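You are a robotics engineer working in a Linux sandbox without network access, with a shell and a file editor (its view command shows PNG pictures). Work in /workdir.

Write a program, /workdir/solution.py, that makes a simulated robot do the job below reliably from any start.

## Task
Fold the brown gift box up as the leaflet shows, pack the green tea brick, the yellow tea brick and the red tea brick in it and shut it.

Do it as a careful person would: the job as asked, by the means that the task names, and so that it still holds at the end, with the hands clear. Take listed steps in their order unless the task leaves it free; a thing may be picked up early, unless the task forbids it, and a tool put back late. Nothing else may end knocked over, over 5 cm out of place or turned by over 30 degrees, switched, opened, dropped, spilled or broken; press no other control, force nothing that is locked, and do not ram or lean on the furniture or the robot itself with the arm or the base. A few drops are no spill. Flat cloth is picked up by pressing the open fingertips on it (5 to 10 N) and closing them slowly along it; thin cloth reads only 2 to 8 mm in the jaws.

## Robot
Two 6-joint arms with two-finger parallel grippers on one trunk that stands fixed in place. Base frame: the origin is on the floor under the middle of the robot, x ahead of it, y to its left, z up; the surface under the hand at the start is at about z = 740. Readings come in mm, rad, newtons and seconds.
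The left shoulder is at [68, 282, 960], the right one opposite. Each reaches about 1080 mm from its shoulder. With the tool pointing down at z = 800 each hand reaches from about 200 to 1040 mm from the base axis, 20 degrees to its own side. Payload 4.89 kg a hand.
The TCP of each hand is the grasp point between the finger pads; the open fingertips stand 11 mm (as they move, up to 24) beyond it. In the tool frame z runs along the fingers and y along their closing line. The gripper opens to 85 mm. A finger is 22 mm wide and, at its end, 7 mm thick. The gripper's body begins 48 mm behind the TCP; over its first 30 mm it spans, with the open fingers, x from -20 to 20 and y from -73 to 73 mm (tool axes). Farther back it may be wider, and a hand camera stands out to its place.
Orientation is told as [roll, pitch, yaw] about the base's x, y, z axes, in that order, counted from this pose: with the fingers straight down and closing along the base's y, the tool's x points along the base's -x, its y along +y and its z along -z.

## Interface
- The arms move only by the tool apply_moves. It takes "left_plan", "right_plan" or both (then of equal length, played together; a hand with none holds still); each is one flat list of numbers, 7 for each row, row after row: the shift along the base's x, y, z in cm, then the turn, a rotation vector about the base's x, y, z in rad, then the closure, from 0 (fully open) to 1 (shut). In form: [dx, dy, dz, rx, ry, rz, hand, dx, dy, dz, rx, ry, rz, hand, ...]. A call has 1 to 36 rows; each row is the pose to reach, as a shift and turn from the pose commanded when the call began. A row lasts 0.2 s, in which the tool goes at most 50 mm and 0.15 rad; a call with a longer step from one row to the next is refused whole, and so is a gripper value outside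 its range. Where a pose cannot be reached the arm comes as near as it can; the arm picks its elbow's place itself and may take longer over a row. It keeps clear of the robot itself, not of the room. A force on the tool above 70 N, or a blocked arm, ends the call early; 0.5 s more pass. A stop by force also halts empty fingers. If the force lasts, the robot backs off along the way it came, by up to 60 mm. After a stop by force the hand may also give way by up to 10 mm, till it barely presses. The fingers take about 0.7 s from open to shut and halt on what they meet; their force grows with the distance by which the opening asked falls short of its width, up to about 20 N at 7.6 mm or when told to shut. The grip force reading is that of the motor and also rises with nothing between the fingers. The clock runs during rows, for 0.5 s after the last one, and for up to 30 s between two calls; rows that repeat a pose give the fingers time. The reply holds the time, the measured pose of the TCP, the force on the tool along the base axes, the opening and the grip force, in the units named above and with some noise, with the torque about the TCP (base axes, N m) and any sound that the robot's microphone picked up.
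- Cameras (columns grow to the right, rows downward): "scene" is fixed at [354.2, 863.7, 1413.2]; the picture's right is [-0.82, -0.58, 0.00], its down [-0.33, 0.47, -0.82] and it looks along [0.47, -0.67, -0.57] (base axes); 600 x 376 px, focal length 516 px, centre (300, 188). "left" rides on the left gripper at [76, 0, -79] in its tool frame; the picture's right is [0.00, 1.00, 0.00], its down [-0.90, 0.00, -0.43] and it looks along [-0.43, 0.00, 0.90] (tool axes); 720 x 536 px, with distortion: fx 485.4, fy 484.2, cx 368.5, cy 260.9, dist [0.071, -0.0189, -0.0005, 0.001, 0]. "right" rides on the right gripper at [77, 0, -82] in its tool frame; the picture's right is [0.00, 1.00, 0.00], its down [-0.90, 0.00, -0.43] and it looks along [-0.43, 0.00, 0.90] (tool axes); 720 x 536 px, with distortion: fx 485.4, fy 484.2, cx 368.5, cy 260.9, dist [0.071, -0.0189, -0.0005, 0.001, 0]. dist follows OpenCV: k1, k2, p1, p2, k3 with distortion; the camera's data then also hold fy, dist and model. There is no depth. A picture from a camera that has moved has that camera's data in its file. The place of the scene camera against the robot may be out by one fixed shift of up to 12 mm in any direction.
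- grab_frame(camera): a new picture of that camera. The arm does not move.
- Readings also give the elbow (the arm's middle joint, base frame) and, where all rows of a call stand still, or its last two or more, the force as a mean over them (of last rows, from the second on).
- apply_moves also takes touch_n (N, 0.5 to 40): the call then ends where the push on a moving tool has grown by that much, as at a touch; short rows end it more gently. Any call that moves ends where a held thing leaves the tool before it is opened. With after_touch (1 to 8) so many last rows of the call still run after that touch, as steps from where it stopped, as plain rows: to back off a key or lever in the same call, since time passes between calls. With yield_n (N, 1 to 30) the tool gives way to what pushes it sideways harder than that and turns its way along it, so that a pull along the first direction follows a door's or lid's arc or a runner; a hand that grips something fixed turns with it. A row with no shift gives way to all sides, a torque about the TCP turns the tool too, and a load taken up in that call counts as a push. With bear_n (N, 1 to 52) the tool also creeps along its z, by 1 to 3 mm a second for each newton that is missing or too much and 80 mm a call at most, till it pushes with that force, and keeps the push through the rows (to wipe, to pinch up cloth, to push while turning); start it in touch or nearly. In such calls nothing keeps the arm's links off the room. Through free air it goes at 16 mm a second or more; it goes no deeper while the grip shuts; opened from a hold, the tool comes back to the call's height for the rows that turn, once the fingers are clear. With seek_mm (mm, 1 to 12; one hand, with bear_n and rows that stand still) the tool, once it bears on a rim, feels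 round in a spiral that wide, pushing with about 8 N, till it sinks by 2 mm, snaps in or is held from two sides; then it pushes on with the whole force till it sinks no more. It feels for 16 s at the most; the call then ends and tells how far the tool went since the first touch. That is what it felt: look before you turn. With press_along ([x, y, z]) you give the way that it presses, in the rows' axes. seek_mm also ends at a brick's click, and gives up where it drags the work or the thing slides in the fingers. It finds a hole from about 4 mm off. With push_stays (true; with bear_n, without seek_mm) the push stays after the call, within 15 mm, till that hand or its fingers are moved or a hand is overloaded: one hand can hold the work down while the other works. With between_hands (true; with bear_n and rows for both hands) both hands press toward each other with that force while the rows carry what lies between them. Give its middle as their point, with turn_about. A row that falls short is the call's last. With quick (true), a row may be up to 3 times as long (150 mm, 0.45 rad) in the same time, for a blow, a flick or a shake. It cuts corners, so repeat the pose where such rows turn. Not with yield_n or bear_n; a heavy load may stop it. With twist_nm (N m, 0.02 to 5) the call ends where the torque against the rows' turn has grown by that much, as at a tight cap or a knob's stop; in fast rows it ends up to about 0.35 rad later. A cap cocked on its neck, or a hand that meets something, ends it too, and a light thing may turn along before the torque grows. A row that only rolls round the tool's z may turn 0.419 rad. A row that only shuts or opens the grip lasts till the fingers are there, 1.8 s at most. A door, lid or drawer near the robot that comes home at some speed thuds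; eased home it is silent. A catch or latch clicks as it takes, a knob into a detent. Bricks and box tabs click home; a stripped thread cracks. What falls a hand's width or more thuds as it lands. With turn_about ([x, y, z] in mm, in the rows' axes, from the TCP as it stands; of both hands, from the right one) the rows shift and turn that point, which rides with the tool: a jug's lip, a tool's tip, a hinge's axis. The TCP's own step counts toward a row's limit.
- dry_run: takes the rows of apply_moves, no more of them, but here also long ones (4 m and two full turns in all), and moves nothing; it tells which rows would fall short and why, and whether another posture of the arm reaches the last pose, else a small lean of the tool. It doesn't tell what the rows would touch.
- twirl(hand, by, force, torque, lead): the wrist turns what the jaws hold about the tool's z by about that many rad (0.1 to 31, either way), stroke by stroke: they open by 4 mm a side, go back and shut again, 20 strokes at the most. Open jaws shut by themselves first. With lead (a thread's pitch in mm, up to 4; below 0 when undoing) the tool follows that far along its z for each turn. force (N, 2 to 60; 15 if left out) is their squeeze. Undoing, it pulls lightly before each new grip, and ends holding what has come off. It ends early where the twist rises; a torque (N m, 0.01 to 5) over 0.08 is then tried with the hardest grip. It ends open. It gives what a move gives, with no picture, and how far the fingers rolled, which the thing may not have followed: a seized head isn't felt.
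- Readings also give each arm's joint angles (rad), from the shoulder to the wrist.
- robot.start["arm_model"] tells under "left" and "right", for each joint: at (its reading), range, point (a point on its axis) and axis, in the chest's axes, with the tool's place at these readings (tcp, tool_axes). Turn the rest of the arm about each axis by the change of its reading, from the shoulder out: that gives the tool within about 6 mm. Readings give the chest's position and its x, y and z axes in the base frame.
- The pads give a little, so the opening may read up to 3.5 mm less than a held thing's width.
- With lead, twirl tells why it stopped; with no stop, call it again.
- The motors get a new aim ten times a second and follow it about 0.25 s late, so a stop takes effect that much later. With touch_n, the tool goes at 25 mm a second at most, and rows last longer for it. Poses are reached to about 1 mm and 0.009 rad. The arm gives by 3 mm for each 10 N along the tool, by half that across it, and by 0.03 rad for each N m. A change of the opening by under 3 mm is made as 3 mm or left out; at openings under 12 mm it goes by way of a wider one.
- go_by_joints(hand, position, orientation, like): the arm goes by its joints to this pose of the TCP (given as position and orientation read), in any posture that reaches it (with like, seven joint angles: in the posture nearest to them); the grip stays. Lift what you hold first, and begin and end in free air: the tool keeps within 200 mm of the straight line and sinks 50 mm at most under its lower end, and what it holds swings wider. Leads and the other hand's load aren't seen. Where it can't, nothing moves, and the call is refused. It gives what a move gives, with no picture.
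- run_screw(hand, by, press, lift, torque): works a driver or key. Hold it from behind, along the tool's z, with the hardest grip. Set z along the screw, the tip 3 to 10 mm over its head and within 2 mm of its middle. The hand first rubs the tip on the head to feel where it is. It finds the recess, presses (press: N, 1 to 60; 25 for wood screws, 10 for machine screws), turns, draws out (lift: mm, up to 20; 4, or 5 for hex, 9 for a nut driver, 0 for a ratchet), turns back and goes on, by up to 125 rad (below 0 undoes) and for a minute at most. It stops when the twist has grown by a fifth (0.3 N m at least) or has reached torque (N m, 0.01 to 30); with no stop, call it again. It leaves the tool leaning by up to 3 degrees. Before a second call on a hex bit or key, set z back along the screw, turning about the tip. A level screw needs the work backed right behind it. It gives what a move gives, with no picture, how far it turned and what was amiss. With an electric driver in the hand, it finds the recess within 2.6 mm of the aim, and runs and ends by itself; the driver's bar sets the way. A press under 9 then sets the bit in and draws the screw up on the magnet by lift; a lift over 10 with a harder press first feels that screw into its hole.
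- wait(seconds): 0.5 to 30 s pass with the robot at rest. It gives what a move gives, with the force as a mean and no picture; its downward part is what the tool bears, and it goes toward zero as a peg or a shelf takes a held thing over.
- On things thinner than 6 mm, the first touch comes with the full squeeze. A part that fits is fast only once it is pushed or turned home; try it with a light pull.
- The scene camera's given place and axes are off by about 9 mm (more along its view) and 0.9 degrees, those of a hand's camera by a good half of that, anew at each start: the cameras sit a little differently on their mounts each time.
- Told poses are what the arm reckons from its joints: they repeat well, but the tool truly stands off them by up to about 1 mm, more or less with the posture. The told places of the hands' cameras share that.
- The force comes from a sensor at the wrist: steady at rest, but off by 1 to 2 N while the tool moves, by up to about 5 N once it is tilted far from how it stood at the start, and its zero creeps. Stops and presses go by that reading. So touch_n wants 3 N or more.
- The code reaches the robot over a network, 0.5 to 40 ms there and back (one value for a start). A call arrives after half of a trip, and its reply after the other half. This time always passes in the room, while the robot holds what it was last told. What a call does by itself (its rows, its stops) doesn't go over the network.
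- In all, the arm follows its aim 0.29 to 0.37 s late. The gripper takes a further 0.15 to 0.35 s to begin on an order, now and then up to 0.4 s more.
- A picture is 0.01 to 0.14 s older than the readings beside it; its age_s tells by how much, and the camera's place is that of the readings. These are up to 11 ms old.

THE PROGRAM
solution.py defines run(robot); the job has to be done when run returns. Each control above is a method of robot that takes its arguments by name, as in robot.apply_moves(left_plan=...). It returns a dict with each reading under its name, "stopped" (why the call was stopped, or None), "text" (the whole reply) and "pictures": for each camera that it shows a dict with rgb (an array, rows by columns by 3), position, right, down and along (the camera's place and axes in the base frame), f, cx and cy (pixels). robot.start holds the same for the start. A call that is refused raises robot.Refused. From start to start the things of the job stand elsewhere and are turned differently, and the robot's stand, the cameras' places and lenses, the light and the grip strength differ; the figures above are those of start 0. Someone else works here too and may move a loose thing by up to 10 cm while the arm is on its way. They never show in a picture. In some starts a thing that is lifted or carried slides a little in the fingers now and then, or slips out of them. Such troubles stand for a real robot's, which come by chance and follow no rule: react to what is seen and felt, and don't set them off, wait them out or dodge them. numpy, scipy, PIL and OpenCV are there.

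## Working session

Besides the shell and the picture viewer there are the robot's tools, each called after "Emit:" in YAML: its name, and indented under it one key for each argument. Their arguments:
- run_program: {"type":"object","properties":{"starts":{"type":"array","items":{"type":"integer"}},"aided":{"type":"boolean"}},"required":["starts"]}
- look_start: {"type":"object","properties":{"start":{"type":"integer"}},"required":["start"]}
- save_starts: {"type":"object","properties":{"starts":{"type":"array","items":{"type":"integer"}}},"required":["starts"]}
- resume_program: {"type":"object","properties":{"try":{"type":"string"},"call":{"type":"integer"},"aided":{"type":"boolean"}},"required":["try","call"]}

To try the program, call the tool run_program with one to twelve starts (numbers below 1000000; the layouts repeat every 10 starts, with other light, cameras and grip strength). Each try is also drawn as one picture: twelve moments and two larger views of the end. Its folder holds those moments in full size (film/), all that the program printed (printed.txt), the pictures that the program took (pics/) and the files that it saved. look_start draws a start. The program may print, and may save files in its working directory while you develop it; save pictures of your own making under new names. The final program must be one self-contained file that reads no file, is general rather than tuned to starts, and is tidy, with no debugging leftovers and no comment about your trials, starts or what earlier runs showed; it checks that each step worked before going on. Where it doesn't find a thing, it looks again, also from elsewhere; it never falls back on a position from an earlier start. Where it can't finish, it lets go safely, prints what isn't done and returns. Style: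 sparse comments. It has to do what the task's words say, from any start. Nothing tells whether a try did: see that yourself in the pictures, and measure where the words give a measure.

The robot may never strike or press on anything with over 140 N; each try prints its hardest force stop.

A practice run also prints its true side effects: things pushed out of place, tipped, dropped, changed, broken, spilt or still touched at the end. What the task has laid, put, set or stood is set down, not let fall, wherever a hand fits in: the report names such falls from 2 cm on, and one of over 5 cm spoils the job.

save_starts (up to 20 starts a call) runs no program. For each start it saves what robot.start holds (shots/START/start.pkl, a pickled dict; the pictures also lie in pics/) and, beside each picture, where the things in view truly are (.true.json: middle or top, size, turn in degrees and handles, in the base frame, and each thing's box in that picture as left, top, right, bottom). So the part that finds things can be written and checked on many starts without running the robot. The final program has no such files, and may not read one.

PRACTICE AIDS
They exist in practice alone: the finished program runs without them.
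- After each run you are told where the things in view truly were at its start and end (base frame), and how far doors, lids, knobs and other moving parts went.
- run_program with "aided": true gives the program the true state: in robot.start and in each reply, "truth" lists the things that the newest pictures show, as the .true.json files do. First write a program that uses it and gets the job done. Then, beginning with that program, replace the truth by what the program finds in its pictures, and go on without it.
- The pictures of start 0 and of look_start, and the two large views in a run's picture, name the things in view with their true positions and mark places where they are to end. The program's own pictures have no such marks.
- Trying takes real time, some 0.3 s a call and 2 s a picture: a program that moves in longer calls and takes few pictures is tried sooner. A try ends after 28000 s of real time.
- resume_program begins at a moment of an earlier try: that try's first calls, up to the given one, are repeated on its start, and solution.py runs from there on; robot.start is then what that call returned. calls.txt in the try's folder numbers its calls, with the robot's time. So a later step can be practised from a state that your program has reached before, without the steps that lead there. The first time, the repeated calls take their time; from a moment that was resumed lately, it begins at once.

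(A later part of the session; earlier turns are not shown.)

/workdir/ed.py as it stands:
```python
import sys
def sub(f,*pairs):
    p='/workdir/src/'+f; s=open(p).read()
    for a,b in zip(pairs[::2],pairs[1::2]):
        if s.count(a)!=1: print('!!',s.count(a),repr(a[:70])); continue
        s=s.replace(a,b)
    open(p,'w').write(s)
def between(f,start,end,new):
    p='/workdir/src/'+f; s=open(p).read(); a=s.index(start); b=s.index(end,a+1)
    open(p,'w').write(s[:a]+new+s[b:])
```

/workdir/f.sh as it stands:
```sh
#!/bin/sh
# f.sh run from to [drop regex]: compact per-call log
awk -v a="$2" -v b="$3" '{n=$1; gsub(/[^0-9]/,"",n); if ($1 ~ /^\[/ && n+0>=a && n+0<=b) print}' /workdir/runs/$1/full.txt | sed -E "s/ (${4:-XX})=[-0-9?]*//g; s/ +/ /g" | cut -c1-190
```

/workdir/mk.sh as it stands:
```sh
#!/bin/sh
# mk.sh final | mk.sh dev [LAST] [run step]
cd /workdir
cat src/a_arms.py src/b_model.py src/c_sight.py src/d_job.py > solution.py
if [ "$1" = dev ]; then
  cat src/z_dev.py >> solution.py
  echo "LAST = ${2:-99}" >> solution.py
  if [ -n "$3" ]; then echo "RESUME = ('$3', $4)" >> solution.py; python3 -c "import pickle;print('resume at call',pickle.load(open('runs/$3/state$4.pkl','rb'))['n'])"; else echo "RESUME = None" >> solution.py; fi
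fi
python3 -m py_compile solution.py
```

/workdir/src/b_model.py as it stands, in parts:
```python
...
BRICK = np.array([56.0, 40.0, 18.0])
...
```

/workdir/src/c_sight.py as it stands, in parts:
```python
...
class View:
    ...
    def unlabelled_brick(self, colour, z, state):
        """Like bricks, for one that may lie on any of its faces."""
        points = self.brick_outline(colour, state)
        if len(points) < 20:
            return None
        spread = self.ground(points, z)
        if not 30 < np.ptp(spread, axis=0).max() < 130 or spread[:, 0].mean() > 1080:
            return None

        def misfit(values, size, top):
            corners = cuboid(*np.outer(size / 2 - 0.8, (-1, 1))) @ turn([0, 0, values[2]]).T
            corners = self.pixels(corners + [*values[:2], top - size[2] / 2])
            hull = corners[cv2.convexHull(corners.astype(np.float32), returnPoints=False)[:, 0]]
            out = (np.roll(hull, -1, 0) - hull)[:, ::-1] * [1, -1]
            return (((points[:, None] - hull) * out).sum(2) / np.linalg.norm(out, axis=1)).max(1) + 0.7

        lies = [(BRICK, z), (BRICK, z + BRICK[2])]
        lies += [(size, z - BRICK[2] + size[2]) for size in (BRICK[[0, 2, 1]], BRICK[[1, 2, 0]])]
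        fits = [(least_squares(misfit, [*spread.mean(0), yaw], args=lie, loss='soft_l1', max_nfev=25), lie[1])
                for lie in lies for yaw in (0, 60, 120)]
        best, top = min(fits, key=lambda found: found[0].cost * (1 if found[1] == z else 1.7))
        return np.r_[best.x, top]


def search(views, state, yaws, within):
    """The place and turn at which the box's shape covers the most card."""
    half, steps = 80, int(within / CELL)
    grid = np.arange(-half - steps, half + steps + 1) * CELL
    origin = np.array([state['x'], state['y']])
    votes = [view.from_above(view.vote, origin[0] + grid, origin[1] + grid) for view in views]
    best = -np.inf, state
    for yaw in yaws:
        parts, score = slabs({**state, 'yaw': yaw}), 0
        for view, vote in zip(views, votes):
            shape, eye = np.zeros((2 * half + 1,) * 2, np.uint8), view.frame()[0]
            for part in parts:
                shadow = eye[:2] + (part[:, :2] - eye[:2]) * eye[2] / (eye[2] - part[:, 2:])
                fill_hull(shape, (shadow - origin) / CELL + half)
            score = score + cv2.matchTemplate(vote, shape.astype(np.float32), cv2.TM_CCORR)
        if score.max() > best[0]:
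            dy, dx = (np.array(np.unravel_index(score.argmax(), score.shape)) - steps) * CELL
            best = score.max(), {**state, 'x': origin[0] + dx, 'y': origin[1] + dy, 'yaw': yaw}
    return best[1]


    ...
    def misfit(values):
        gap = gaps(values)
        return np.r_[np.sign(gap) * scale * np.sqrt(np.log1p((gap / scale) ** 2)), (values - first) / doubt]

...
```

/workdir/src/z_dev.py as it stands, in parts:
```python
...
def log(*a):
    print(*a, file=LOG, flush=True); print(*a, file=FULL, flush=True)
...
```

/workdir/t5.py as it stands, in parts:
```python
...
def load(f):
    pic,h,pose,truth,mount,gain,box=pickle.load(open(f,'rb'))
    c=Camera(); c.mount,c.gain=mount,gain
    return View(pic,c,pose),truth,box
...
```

```bash
cd /workdir && X='BW|FW|IW|LBE|LFE|LW|LID|FL|RBE|RFE|RW|WT|LS|RS'; echo 30; sh f.sh 043_start30 226 292 "$X" | cut -c1-130 | grep -v "fit" | sed -n '1,200p' | awk 'NR<8 || NR>=8' | tail -48
```

```text
30
 [242] bricks z83 green[730.6 11.8 -0.1 83. ] err[ -0.4 -12.2 -0.1 -8. ] 
[243] l:[ 34 -27 74] F[-0.5 -0.8 0.1] w58.7 box[ 8 31] 0 
[244] l:[ 34 -28 12] F[-0.5 -0.3 -0.8] w58.7 box[ 7 31] 0 
[245] l:[ 34 -27 9] F[0. 0. 0.1] w62.7 box[ 7 32] 0 
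[246] l:[ 34 -27 71] F[-0.4 -0.8 -0.9] w62.7 box[ 7 32] 0 
[247] l:[ 71 105 265] F[-0.5 -0.3 0.4] r:[-152 105 265] F[ 0.6 -1.1 0. ] box[ 7 32] 0 
[250] r:[-406 46 260] F[ 1. 0.4 -0.5] box[1 1] 0 
[251] l:[ 0 -13 140] F[-0.2 -0.7 0.4] box[1 1] 0 
 [252] bricks z21 green[706.1 32.2 -0.2 23.8] err[ 1.1 -0.8 -0.2 2.8] 
 [252] >spot green [674.7 30. ]
[253] r:[-406 46 261] F[ 0.3 0.7 -0.5] box[1 1] 0 
[254] l:[ 25 -66 183] F[-0.6 -0.4 0.2] box[1 1] 0 
 [255] bricks z21 green[706.1 32. -0.2 25.2] err[ 1.1 -1. -0.2 4.2] 
 [255] >put_in green
[256] l:[ 26 -57 127] F[-0.7 -0. 0.5] w79.9 r:[-406 46 261] F[ 0.4 -0.4 -0.2] box[1 1] 0 
 [257] bricks z21 green[706.4 32.1 -0.2 24. ] err[ 1.4 -0.9 -0.2 3. ] 
[258] l:[ 27 -58 39] F[-0.4 -0.2 -0.4] w79.9 box[1 1] 0 
 [259] bricks z21 green[706.1 32. -0.2 22.4] err[ 1.1 -1. -0.2 1.4] 
[260] l:[ 27 -58 33] F[ 0.2 -0.7 0. ] w79.9 box[1 1] 0 
[261] l:[ 27 -58 7] F[-0.5 -0.3 0.1] w79.9 box[1 1] 0 
[262] l:[ 26 -58 9] F[-0.4 -0. -1.2] w58.7 box[1 1] 0 
[263] l:[ 26 -57 74] F[-0.2 -0.3 0.2] w58.7 box[ 53 -116] -180 1
 [264] bricks z83 green[708.2 28.6 -0.1 87. ] err[ 0.2 -3.4 -0.1 0. ] 
[265] l:[ 28 -24 74] F[ 0.2 -0.7 -0.9] w58.7 box[ 53 -82] -180 1
[266] l:[ 28 -24 12] F[-0.3 -0.5 -0.5] w58.7 box[ 53 -82] -180 1
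[267] l:[ 28 -24 10] F[-0.2 -0.1 1.2] w62.7 box[ 54 -82] -180 
[268] l:[ 28 -23 71] F[-0.3 -0.2 0.1] w62.7 box[ 54 -82] -180 
[269] l:[ 71 106 265] F[-0.7 -0.6 -0.2] r:[-152 104 265] F[ 0.6 -0.9 -0.4] box[ 54 -82] -180 
[272] l:[ 68 144 248] F[-0. 0.2 0.7] r:[-149 142 248] F[ 0.4 -1.2 -0.5] box[ 54 -82] -180 
[275] l:[ 65 179 225] F[0. 0. 0.6] r:[-147 177 225] F[ 0.6 -1.9 0. ] box[ 54 -82] -180 
[278] r:[ 459 -133 261] F[-0.4 0.3 -0.1] box[-1 -2] -0 
[279] l:[ 0 13 140] F[ 0.7 -0. 0.2] box[-1 -2] -0 
 [280] bricks z21 green[682.2 33. 0.2 -28.2] err[ 8.2 0. 0.2 -49.2] 
 [280] >spot green [706.6 34.9]
[281] r:[ 458 -133 260] F[-0.3 -0.5 0. ] box[-1 -2] -0 
[282] l:[ 24 14 184] F[-0.3 0.5 0.2] box[-1 -2] -0 
 [283] bricks z21 green[675. 32.7 -0.1 24.4] err[ 1. -0.3 -0.1 3.4] 
 [283] >put_in green
[284] l:[ 25 -58 127] F[-0.2 0.4 0.1] w79.9 r:[ 458 -133 260] F[-0.2 0.2 -0.5] box[-1 -2] -0 
 [285] bricks z21 green[675. 32.7 -0.2 23.8] err[ 1. -0.3 -0.2 2.8] 
[286] l:[ 25 -58 39] F[-0.2 0.9 -0.2] w79.9 box[-1 -2] -0 
 [287] bricks z21 green[674.5 32.9 -0.4 22.1] err[ 0.5 -0.1 -0.4 1.1] 
[288] l:[ 26 -58 33] F[ 0.3 -0.4 0.5] w79.9 box[-1 -2] -0 
[289] l:[ 25 -58 7] F[-0.1 0.7 0.9] w79.9 box[-1 -2] -0 
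[290] l:[ 26 -58 9] F[-0.4 0.5 -0.9] w58.7 box[-1 0] -0 
[291] l:[ 25 -58 74] F[-0.1 0.6 -0.7] w58.7 box[ -1 -117] 131 
 [292] TEXT ['left hand out of reach, approached as far as the arm can: row 9 (row 9: joint 6 at its end (1 is at the shoulder); s
[292] l:[ 27 -58 74] F[ 0.1 0.4 -0.6] w58.7 box[-37 -67] 73 
```

```bash
cd /workdir && X='BW|FW|IW|LBE|LFE|LW|LID|FL|RBE|RFE|RW|WT|LS|RS'; echo 25; sh f.sh 043_start25 236 331 "$X" | cut -c1-130 | grep -v "fit" | head -70
```

```text
25
[236] r:[ 26 -54 72] F[ 0.2 -1.2 0.4] w66.0 box[0 0] 0 
 [236] DROP green 32
 [236] >recover right
[237] r:[ 26 -54 72] F[ 0.2 -0.9 0.2] w62.0 box[0 0] 0 
 [237] >spot green [734.7 25.5]
[238] r:[-400 80 260] F[ 0.8 -0.7 0.8] box[0 0] 0 
[239] l:[ 26 -95 183] F[-0.9 -0.5 0.8] box[0 0] 0 
 [240] bricks z21 green[735.2 25.1 0.8 26.9] err[ 1.2 0.1 -0.2 5.9] 
[241] l:[ 71 105 265] F[-0.5 -0. 0.1] r:[-152 105 265] F[-0.1 -0.7 1.3] box[0 0] 0 
 [243] >put_in green
[244] l:[ 26 -56 127] F[-0.4 0.1 1. ] w80.0 r:[-399 79 260] F[ 0.4 -0.2 0.4] box[0 0] 0 
 [245] bricks z21 green[735.2 25. 1. 23.6] err[ 1.2 -0. 0. 2.6] 
[246] l:[ 26 -56 39] F[-0.2 0.1 0.7] w80.0 box[0 0] 0 
 [247] bricks z21 green[735.4 25.3 1. 21.7] err[ 1.4 0.3 -0. 0.7] 
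[248] l:[ 26 -56 33] F[-0.3 0.5 0. ] w80.0 box[0 0] 0 
[249] l:[ 26 -56 7] F[ 0. -0.1 0.3] w80.0 box[0 0] 0 
[250] l:[ 26 -55 8] F[-0.7 -1. -2. ] w58.8 box[-2 3] 1 
[251] l:[ 26 -56 74] F[-0.9 -0.8 -1. ] w58.8 box[-1 3] 0 
 [252] bricks z83 green[735.1 16.1 -0.2 83.3] err[ 1.1 -8.9 -0.2 -6.7] 
[253] l:[ 33 -27 74] F[-0.3 -0.8 -1.3] w58.8 box[ 6 32] 0 
[254] l:[ 33 -27 11] F[-1. -0.4 -0.7] w58.8 box[ 6 32] 0 
[255] l:[ 34 -27 10] F[-0.8 -0.4 0.3] w62.8 box[ 6 32] 0 
[256] l:[ 33 -26 71] F[-0.5 -0.1 -0.3] w62.8 box[ 6 32] 0 
[257] l:[ 72 105 265] F[-0.7 0.1 0.3] r:[-152 105 265] F[-0.7 -0.9 1.8] box[ 6 32] 0 
[260] r:[-406 50 261] F[1.2 0.1 0.7] box[0 1] -0 
[261] l:[ 0 -13 139] F[-0.9 -0.4 0. ] box[0 1] -0 
 [262] bricks z21 green[705.6 32.4 0.3 23.7] err[0.6 0.4 0.3 2.7] 
 [262] >spot green [674.9 29.9]
[263] r:[-406 50 261] F[ 0.7 -0.5 0.8] box[0 1] -0 
[264] l:[ 24 -66 184] F[-0.6 -0.4 0.7] box[0 1] -0 
 [265] bricks z21 green[705.8 32.4 0.1 24.9] err[0.8 0.4 0.1 3.9] 
 [265] >put_in green
[266] l:[ 27 -57 127] F[-0.4 -0.6 0. ] w80.0 r:[-406 50 261] F[ 0.1 -0.3 0.6] box[0 1] -0 
 [267] bricks z21 green[706.2 32.2 0.1 23.1] err[1.2 0.2 0.1 2.1] 
[268] l:[ 26 -57 39] F[-0.2 0.1 0.8] w80.0 box[0 1] -0 
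 [269] bricks z21 green[706.5 32.8 0.1 21. ] err[1.5 0.8 0.1 0. ] 
[270] l:[ 27 -58 33] F[-0.6 -0.8 0.9] w80.0 box[0 1] -0 
[271] l:[ 27 -58 7] F[-1.1 0.4 0. ] w80.0 box[0 1] -0 
[272] l:[ 27 -58 9] F[ 0.2 -0.3 -0.9] w58.8 box[0 1] -0 
[273] l:[ 27 -58 75] F[-0.7 -0.2 -1.5] w58.8 box[0 1] -0 
 [274] bricks z83 green[706.3 24.6 0.2 82.7] err[ 1.3 -7.4 0.2 -6.3] 
[275] l:[ 32 -26 74] F[-0.9 -1. -0.8] w58.8 box[ 5 32] -0 
[276] l:[ 32 -26 12] F[-0.9 0.3 -0.1] w58.8 box[ 5 32] -0 
[277] l:[ 32 -27 9] F[-0.6 0.1 0.2] w62.8 box[ 5 32] -0 
[278] l:[ 32 -26 71] F[-1.2 -0.4 -0.2] w62.8 box[ 5 32] -0 
[279] l:[ 71 105 265] F[-0.8 -0.3 -0.3] r:[-151 105 265] F[-0.5 -0.8 2.2] box[ 5 32] -0 
[282] r:[-411 19 260] F[ 0.6 -0.1 0.9] box[0 1] -0 
[283] l:[ 0 -13 140] F[-0.6 -1. 0.5] box[0 1] -0 
 [284] bricks z21 green[674.6 37.7 0.1 24.5] err[0.6 0.7 0.1 3.5] 
 [284] >spot green [644. 35.2]
[285] r:[-411 19 260] F[ 0.1 -0.7 1.1] box[0 1] -0 
[286] l:[ 24 -66 184] F[-0.4 0.1 0.7] box[0 1] -0 
 [287] bricks z21 green[674.9 37.7 0.2 25.7] err[0.9 0.7 0.2 4.7] 
 [287] >put_in green
[288] l:[ 27 -57 127] F[ 0.1 -0.3 0.6] w80.3 r:[-411 19 260] F[0.1 0.3 0.7] box[0 1] -0 
 [289] bricks z21 green[675.1 37.5 -0.1 22.9] err[ 1.1 0.5 -0.1 1.9] 
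[290] l:[ 27 -57 39] F[-0.7 0.6 0.6] w80.3 box[0 1] -0 
 [291] bricks z21 green[675.2 37.8 0.1 21.3] err[1.2 0.8 0.1 0.3] 
[292] l:[ 26 -57 33] F[ 0.1 -0.4 0.8] w80.3 box[0 1] -0 
[293] l:[ 27 -57 7] F[-0.4 -0.4 0.2] w80.3 box[0 1] -0 
[294] l:[ 27 -58 9] F[-0.9 -0.4 -0.9] w58.8 box[0 1] -0 
[295] l:[ 27 -57 74] F[-0.7 -0.6 -0.9] w58.8 box[0 1] -0 
 [296] bricks z83 green[675.4 30.2 0.1 82. ] err[ 1.4 -7.8 0.1 -7. ] 
[297] l:[ 32 -25 74] F[-0.2 -0.8 -0.8] w58.8 box[ 5 33] -0 
[298] l:[ 32 -26 11] F[-0.6 -0.9 -1.2] w58.8 box[ 5 33] -0 
[299] l:[ 32 -26 10] F[-0.7 -0.6 0.5] w62.8 box[ 5 33] -0 
[300] l:[ 32 -25 70] F[-0.9 -0.6 -0.7] w62.8 box[ 5 33] -0 
[301] l:[ 71 105 265] F[-1.4 0.2 0.5] r:[-151 106 265] F[-0.5 -1.2 1.2] box[ 5 33] -0 
[304] r:[-416 -17 261] F[0.4 0.3 1. ] box[0 1] 0 
[305] l:[ 0 -13 140] F[-0.3 -0.6 0.6] box[0 1] 0 
```

```bash
cd /workdir && X='BW|FW|IW|LBE|LFE|LW|LID|FL|RBE|RFE|RW|WT|LS|RS'; echo 29; sh f.sh 043_start29 222 384 "$X" | cut -c1-120 | grep -v "fit" | sed -E 's/ F\[[^]]*\]//g; s/stopped in row.*/touch/' | awk -F'[][]' '$2<262 || $2>304' | grep -vE "^\[[0-9]+\] r:|l:\[ 7[12] 10" | head -120
```

```text
29
 [222] DROP green 2
 [222] >recover right
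 [223] >spot green [766.8 25.8]
[225] l:[ 25 -111 187] box[1 1] -0 
 [226] bricks z21 
 [226] bare z21 green [707. 25.4 -0.1 38.8] err[ 2. 0.4 -0.1 17.8] tilt180
 [229] >put_in green
[230] l:[ 25 -24 127] w79.9 r:[-400 85 261] box[1 1] -0 
 [231] bricks z21 
 [231] bare z21 green [705.6 25.4 180. 20.8] err[ 0.6 0.4 0. -0.2] tilt180
[232] l:[ 25 -23 39] w79.9 box[1 1] -0 
 [233] bricks z21 
 [233] bare z21 green [705. 24.9 0.1 20.8] err[ 0. -0.1 0.1 -0.2] tilt180
[234] l:[ 25 -23 33] w79.9 box[1 1] -0 
[235] l:[ 25 -23 7] w79.9 box[1 1] -0 
[236] l:[ 25 -23 8] w56.1 box[1 1] -0 
[237] l:[ 25 -22 74] w56.1 box[1 1] -0 
 [238] bricks z83 
 [238] bare z83 green [706.2 37.5 180.7 105. ] err[ 1.2 12.5 0.7 21. ] tilt180
[239] l:[ 14 -25 74] w56.1 box[1 1] -0 
[240] l:[ 14 -25 11] w56.1 box[1 1] -0 
[241] l:[ 14 -24 10] w61.9 box[1 1] -0 
[242] l:[ 14 -25 70] w61.9 box[1 1] -0 
[247] l:[ 0 -13 140] box[1 1] -0 
 [248] bricks z21 
 [248] bare z21 green [708.1 15.1 180.5 20.8] err[ 1.1 0.1 0.5 -0.2] tilt180
 [248] >spot green [708.6 24. ]
[250] l:[ 24 -66 184] box[1 1] -0 
 [251] bricks z21 
 [251] bare z21 green [708. 15.1 0.3 20.8] err[ 1. 0.1 0.3 -0.2] tilt180
 [251] >put_in green
[252] l:[ 15 -25 127] w79.9 r:[-399 84 260] box[1 1] -0 
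 [253] bricks z21 
 [253] bare z21 green [708.5 14.4 180.8 20.8] err[ 1.5 -0.6 0.8 -0.2] tilt180
[254] l:[ 14 -26 39] w79.9 box[1 1] -0 
 [255] bricks z21 
 [255] bare z21 green [708.3 15.2 0.6 20.8] err[ 1.3 0.2 0.6 -0.2] tilt180
[256] l:[ 15 -25 33] w79.9 box[1 1] -0 
[257] l:[ 15 -25 7] w79.9 box[1 1] -0 
[258] l:[ 15 -25 9] w56.1 box[1 1] -0 
[259] l:[ 15 -25 37] w56.1 box[1 1] -0 
 [260] bricks z46 
 [260] bare z46 green [708.6 24.3 0.1 68. ] err[ 0.6 9.3 0.1 18. ] tilt180
[261] l:[ 15 -25 37] w56.1 box[1 1] -0 
 [305] DROP yellow 22
 [305] >recover right
 [306] >spot yellow [747.8 -24.6]
[308] l:[-25 -92 186] box[0 1] -0 
 [309] bricks z21 yellow[739.7 -25.4 -0.2 -24.5] err[ -4.3 0.6 -0.2 -64.5] 
 [312] >put_in yellow
[313] l:[-26 -57 128] w80.2 r:[-400 84 260] box[0 1] -0 
 [314] bricks z21 
 [314] bare z21 yellow [746.1 -32.5 -12.4 20.8] err[ 2.1 -6.5 -12.4 -37.2] tilt52
[315] l:[-33 -63 39] w79.9 box[0 1] -0 
 [316] bricks z21 
 [316] bare z21 yellow [741.6 -39.9 87.1 20.8] err[ -2.4 -13.9 87.1 -37.2] tilt52
 [316] >rake yellow
 [316] >spot yellow [741.6 -39.9]
[318] l:[-40 -85 186] box[0 1] -0 
 [319] bricks z21 yellow[740.1 -24.2 2.5 -20.2] err[ -3.9 1.8 2.5 -60.2] 
[320] l:[-24 -57 68] r:[-400 84 260] box[0 1] -0 
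 [321] STOP touch
[321] l:[-24 -58 50] box[0 1] -0 
[322] l:[-1 40 49] box[0 1] -0 
[323] l:[-1 40 90] box[0 1] -0 
 [323] >spot yellow [643. -1.1]
[325] l:[ -1 0 184] box[0 1] -0 
 [326] bricks z21 
 [326] bare z21 yellow [743.3 -18.7 -90. 20.8] err[ -0.7 7.3 -90. -37.2] tilt52
[327] l:[-19 -60 127] w63.9 r:[-400 84 260] box[0 1] -0 
 [328] bricks z21 
 [328] bare z21 yellow [745.7 -33.2 -17.1 20.8] err[ 1.7 -7.2 -17.1 -37.2] tilt52
[329] l:[-34 -62 39] w63.9 box[0 1] -0 
 [330] bricks z21 
 [330] bare z21 yellow [742.7 -39.6 89.8 20.8] err[ -1.3 -13.6 89.8 -37.2] tilt52
[331] l:[-39 -59 33] w63.9 box[0 1] -0 
[332] l:[-40 -59 7] w63.9 box[0 1] -0 
[333] l:[-40 -59 7] w29.9 box[ 4 13] -2 
[334] l:[-40 -59 7] w63.9 box[ 4 13] -2 
[335] l:[-40 -59 60] w63.9 box[ 4 13] -2 
 [335] >rake yellow
 [335] >spot yellow [742.7 -39.6]
[337] l:[-41 -86 186] box[ 4 13] -2 
 [338] bricks z21 
 [338] bare z21 yellow [738.3 -22.3 91.7 58.8] err[ 2.3 0.7 -6.3 -0.2] tilt90
[339] l:[-23 -55 68] r:[-400 84 260] box[ 4 13] -2 
 [340] STOP touch
[340] l:[-23 -55 59] box[ 4 13] -2 
[341] l:[-23 -25 59] box[ 4 13] -2 
[342] l:[-23 -25 90] box[ 4 13] -2 
 [342] >spot yellow [708.3 -23.3]
[344] l:[-23 -64 184] box[ 4 13] -2 
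 [345] bricks z21 
 [345] bare z21 yellow [699.1 -22.7 0.6 38.8] err[ 1.1 0.3 0.6 17.8] tilt180
[346] l:[-23 -15 127] w79.6 r:[-400 84 260] box[ 4 13] -2 
 [347] bricks z21 
 [347] bare z21 yellow [698.9 -25. -0.5 20.8] err[ 0.9 -2. -0.5 -0.2] tilt180
[348] l:[-25 -15 39] w79.6 box[ 4 13] -2 
 [349] bricks z21 
 [349] bare z21 yellow [699. -28.3 -0.1 20.8] err[ 1. -5.3 -0.1 -0.2] tilt180
[350] l:[-28 -15 33] w79.6 box[ 4 13] -2 
[351] l:[-28 -15 7] w79.6 box[ 4 13] -2 
[352] l:[-29 -15 9] w56.1 box[ 4 13] -2 
[353] l:[-29 -15 74] w56.1 box[ 4 13] -2 
 [354] bricks z83 
 [354] bare z83 yellow [700. -14. 0.4 105. ] err[ 1. 10. 0.4 17. ] tilt180
[355] l:[-38 -24 74] w56.1 box[ 4 13] -2 
[356] l:[-38 -24 11] w56.1 box[ 4 13] -2 
[357] l:[-38 -24 9] w61.9 box[ 4 13] -2 
[358] l:[-38 -24 70] w61.9 box[ 4 13] -2 
[363] l:[ 1 -13 140] box[0 1] 0 
 [364] bricks z21 
 [364] bare z21 green [697.8 18.7 -2.1 20.8] err[ 0.8 0.7 -0.1 -0.2] tilt180
 [364] bricks z21 
 [364] bare z21 yellow [708.4 -32.3 0.8 20.8] err[ 1.4 0.7 0.8 -0.2] tilt180
 [364] >spot yellow [696.4 -25.2]
[366] l:[-26 -65 184] box[0 1] 0 
 [367] bricks z21 
 [367] bare z21 yellow [707.8 -32.4 0.7 20.8] err[ 0.8 0.6 0.7 -0.2] tilt180
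 [367] >put_in yellow
```

```bash
cd /workdir && X='BW|FW|IW|LBE|LFE|LW|LID|FL|RBE|RFE|RW|WT|LS|RS'; echo 21; sh f.sh 043_start21 299 312 "$X" | cut -c1-200 | grep -v "fit" | sed -E 's/ F\[[^]]*\]//g'; echo 26;  grep -E " w(4[2-9]|5[7-9])" runs/043_start26/full.txt | sed -E "s/ F\[[^]]*\]//g; s/ ($X)=[-0-9?]*//g" | awk -F'[][]' '$2>259' | head; grep -n "" runs/043_start21/calls.txt | tail -3 | cut -c1-300
```

```text
21
[299] r:[-26 -88 72] w65.9 box[-1 0] -0 
 [299] DROP yellow -2
 [299] >recover right
[300] r:[-26 -88 72] w62.1 box[-1 0] -0 
 [300] >spot yellow [819.2 -25.6]
[301] l:[400 128 260] box[-1 0] -0 
[302] r:[-27 -89 188] box[-1 0] -0 
 [303] bricks z18 
 [303] bare z18 yellow [881.7 -28.6 0.3 18. ] err[2.7 0.4 0.3 0. ] tilt180
[304] l:[ 72 104 265] r:[-150 106 265] box[-1 0] -0 
[307] r:[-400 134 261] box[-1 1] -0 
[308] l:[ 0 -13 140] box[-1 1] -0 
 [309] bricks z21 
 [309] bare z21 green [757.2 24.8 -0.1 20.8] err[ 0.2 0.8 -1.1 -0.2] tilt180
 [309] >put_in yellow
[310] l:[400 128 260] r:[ 47 -151 101] w80.0 box[-1 1] -0 
 [311] bricks z18 
 [311] bare z18 yellow [879.1 -26.6 180.5 18. ] err[0.1 2.4 0.5 0. ] tilt180
 [312] TEXT ['right hand out of reach, approached as far as the arm can: row 5 (row 5: joint 3 at its end (1 is at the shoulder); short by 8.0 mm and 0.122 rad)']
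[312] r:[ 10 -146 57] w80.0 box[-1 1] -0 
26
[312] l:[-27 -56   9] w58.9 box[3 1] -2 
[313] l:[-27 -56  74] w58.9 box[2 2] 0 
[315] l:[-26 -27  75] w58.9 box[ 2 32] 0 
[316] l:[-26 -26  11] w58.9 box[ 2 32] 0 
[334] l:[-27 -58   9] w58.9 box[1 0] -0 
[335] l:[-28 -59  74] w58.9 box[0 0] -0 
[337] l:[-23 -26  74] w58.9 box[ 5 32] -0 
[338] l:[-23 -27  11] w58.9 box[ 5 32] -0 
[356] l:[-28 -58   9] w58.9 box[1 1] -0 
[357] l:[-28 -58  74] w58.9 box[1 0] -0 
310:310 893.1 s apply_moves
311:311 893.1 s grab_frame
312:312 895.0 s apply_moves
```

```bash
cd /workdir && python3 - <<'EOF'
from ed import *
between('c_sight.py','        lies = [(BRICK, z), (BRICK, z + BRICK[2])]','\n\ndef search','''        def best(size):
            fits = [least_squares(misfit, [*spread.mean(0), yaw], args=(size,), loss='soft_l1', max_nfev=25)
                    for yaw in (0, 60, 120)]
            found = min(fits, key=lambda found: found.cost)
            return np.abs(found.fun).mean(), np.r_[found.x, z - BRICK[2] + size[2]]

        return [best(size) for size in (BRICK, BRICK[[0, 2, 1]], BRICK[[1, 2, 0]])]
''')
sub('c_sight.py','def misfit(values, size, top):','def misfit(values, size):','[*values[:2], top - size[2] / 2]','[*values[:2], z - BRICK[2] + size[2] / 2]')
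EOF
sh mk.sh final; cat > t8.py <<'EOF'
from t5 import *
import re
np.set_printoptions(precision=1,suppress=True,linewidth=200)
rows=[]
for D in sys.argv[1:]:
    for l in open(D+'/log.txt'):
        m=re.match(r'\s*\[(\d+)\] bare z(\d+) (\w+) (.*)',l)
        if not m: continue
        n,z,c=int(m[1]),float(m[2]),m[3]; v,truth,box=load(f'{D}/v{n:03d}.pkl')
        R=v.unlabelled_brick(c,z,box); t=re.search(r'tilt(\d+)',l)
        if R is None: rows.append((999,f'{D[-2:]} {n} {c} none')); continue
        rows.append((int(t[1]) if t else 998,f'{D[-2:]} {n} {c[0]} z{z:.0f} eye{v.place[2]:.0f} '+' '.join(f'{q:.1f}' for q,_ in R)))
import itertools
for t,g in itertools.groupby(sorted(rows),key=lambda r:r[0]): print('tilt',t,' | '.join(r[1] for r in g))
EOF
python3 t8.py runs/042_start27 runs/043_start{21,29,33} runs/043_start26 | cut -c1-3000
```

```text
tilt 0 26 324 y z21 eye245 0.8 7.3 4.0 | 26 346 y z21 eye245 1.0 7.1 3.8 | 26 368 y z21 eye245 0.9 6.7 3.5
tilt 52 29 314 y z21 eye222 5.7 10.1 8.4 | 29 316 y z21 eye134 11.8 8.2 11.5 | 29 326 y z21 eye303 0.4 4.1 0.7 | 29 328 y z21 eye227 5.8 8.9 7.7 | 29 330 y z21 eye139 10.4 8.3 10.5
tilt 90 29 338 y z21 eye301 7.4 2.8 0.9 | 33 343 r z18 eye303 8.9 1.3 4.5 | 33 351 r z18 eye221 6.5 0.7 10.0 | 33 354 r z18 eye302 8.9 1.3 4.5
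tilt 180 21 248 g z18 eye293 1.5 8.2 3.3 | 21 254 g z18 eye216 1.4 7.8 7.3 | 21 256 g z18 eye128 1.1 5.9 9.6 | 21 269 g z18 eye221 1.2 9.0 8.9 | 21 271 g z18 eye134 1.3 8.2 7.7 | 21 276 g z46 eye139 1.7 2.6 18.0 | 21 286 g z21 eye245 1.4 11.3 9.6 | 21 303 y z18 eye293 0.7 7.1 2.8 | 21 309 g z21 eye245 1.4 11.7 9.9 | 21 311 y z18 eye108 0.5 8.3 12.5 | 26 263 g z21 eye288 1.5 14.4 15.9 | 26 268 g z21 eye226 0.9 9.2 9.0 | 26 270 g z21 eye138 0.9 8.9 7.4 | 26 275 g z83 eye175 2.1 2.4 19.3 | 26 285 g z21 eye245 1.0 11.1 9.5 | 26 324 g z21 eye245 1.1 11.3 9.7 | 26 346 g z21 eye245 0.9 11.3 9.7 | 26 368 g z21 eye245 1.1 11.4 10.1 | 27 305 y z18 eye297 0.9 10.0 7.3 | 27 313 y z18 eye221 0.7 8.5 7.6 | 27 315 y z18 eye133 1.0 7.3 10.3 | 27 320 y z83 eye175 2.7 3.1 28.7 | 27 330 y z21 eye245 0.8 11.5 9.1 | 27 345 r z18 eye303 0.4 10.9 12.1 | 27 351 y z21 eye245 1.0 11.9 9.3 | 27 353 r z18 eye221 0.8 9.0 7.3 | 27 355 r z18 eye134 0.8 7.5 12.9 | 27 368 y z21 eye245 0.8 11.6 9.1 | 27 370 r z18 eye227 1.0 14.8 11.8 | 27 372 r z18 eye139 1.1 20.2 12.4 | 27 377 r z46 eye140 0.4 14.6 14.8 | 27 387 r z21 eye245 1.3 19.4 16.4 | 27 387 y z21 eye245 1.0 11.4 8.9 | 29 226 g z21 eye302 1.2 14.5 12.9 | 29 231 g z21 eye222 1.1 9.2 8.8 | 29 233 g z21 eye133 1.1 6.5 10.2 | 29 238 g z83 eye175 0.9 0.6 21.6 | 29 248 g z21 eye245 1.3 12.3 10.3 | 29 251 g z21 eye303 1.5 13.4 15.3 | 29 253 g z21 eye221 1.2 8.4 7.7 | 29 255 g z21 eye133 0.9 7.0 3.6 | 29 260 g z46 eye138 2.9 0.7 19.7 | 29 270 g z21 eye245 1.3 12.3 10.2 | 29 273 g z21 eye303 1.5 13.4 15.3 | 29 275 g z21 eye222 0.9 9.1 8.5 | 29 277 g z21 eye134 0.9 8.2 9.0 | 29 282 g z83 eye175 4.7 2.8 21.1 | 29 292 g z21 eye245 1.3 11.9 10.0 | 29 345 y z21 eye302 1.7 14.2 15.8 | 29 347 y z21 eye221 2.0 7.2 6.5 | 29 349 y z21 eye133 5.1 7.3 12.4 | 29 354 y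 z83 eye175 4.3 1.3 12.7 | 29 364 g z21 eye245 1.4 11.5 9.7 | 29 364 y z21 eye245 0.5 9.3 7.9 | 29 367 y z21 eye302 0.8 12.7 14.2 | 29 370 y z21 eye303 0.9 13.5 14.8 | 29 377 y z21 eye303 1.2 13.6 15.2 | 29 379 y z21 eye227 1.7 14.5 10.9 | 29 381 y z21 eye138 3.1 18.7 9.2 | 33 229 g z18 eye293 1.1 9.6 6.4 | 33 235 g z18 eye216 1.2 7.8 6.8 | 33 237 g z18 eye128 1.1 5.4 10.9 | 33 250 g z18 eye221 0.9 8.8 8.2 | 33 252 g z18 eye133 1.2 7.7 8.8 | 33 257 g z46 eye138 3.7 1.2 20.0 | 33 267 g z21 eye244 1.1 11.9 9.7 | 33 270 g z21 eye301 1.3 13.0 14.5 | 33 272 g z21 eye222 0.7 8.8 8.0 | 33 274 g z21 eye133 0.8 7.1 6.0 | 33 279 g z46 eye138 0.5 0.7 7.8 | 33 289 g z21 eye245 1.2 11.9 10.0 | 33 306 y z21 eye293 2.0 15.5 17.1 | 33 311 y z21 eye221 2.1 7.1 6.3 | 33 313 y z21 eye133 4.5 7.6 13.4 | 33 318 y z83 eye175 4.9 1.3 4.9 | 33 328 g z21 eye245 1.2 12.0 10.1 | 33 328 y z21 eye245 0.6 8.8 7.6 | 33 349 g z21 eye245 1.3 11.8 10.0 | 33 349 y z21 eye245 0.6 8.9 7.6 | 33 361 r z18 eye303 1.0 13.4 14.8 | 33 363 r z18 eye227 0.8 13.9 11.5 | 33 365 r z18 eye139 0.9 18.4 10.8 | 33 370 r z46 eye140 1.5 16.5 5.1 | 33 380 g z21 eye245 1.3 12.5 10.2 | 33 380 r z21 eye245 1.6 17.8 18.6 | 33 380 y z21 eye
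tilt 999 26 393 green none | 26 393 yellow none | 26 395 green none | 26 395 yellow none | 26 397 green none | 26 397 yellow none | 26 400 green none | 26 402 green none | 26 404 green none | 26 407 yellow none | 26 409 yellow none | 26 411 yellow none | 26 417 green none | 26 417 green none | 26 417 green none | 26 417 green none | 26 423 green none | 26 423 green none | 26 423 green none | 26 423 green none | 26 429 green none | 26 429 green none | 26 429 green none | 26 429 green none
```

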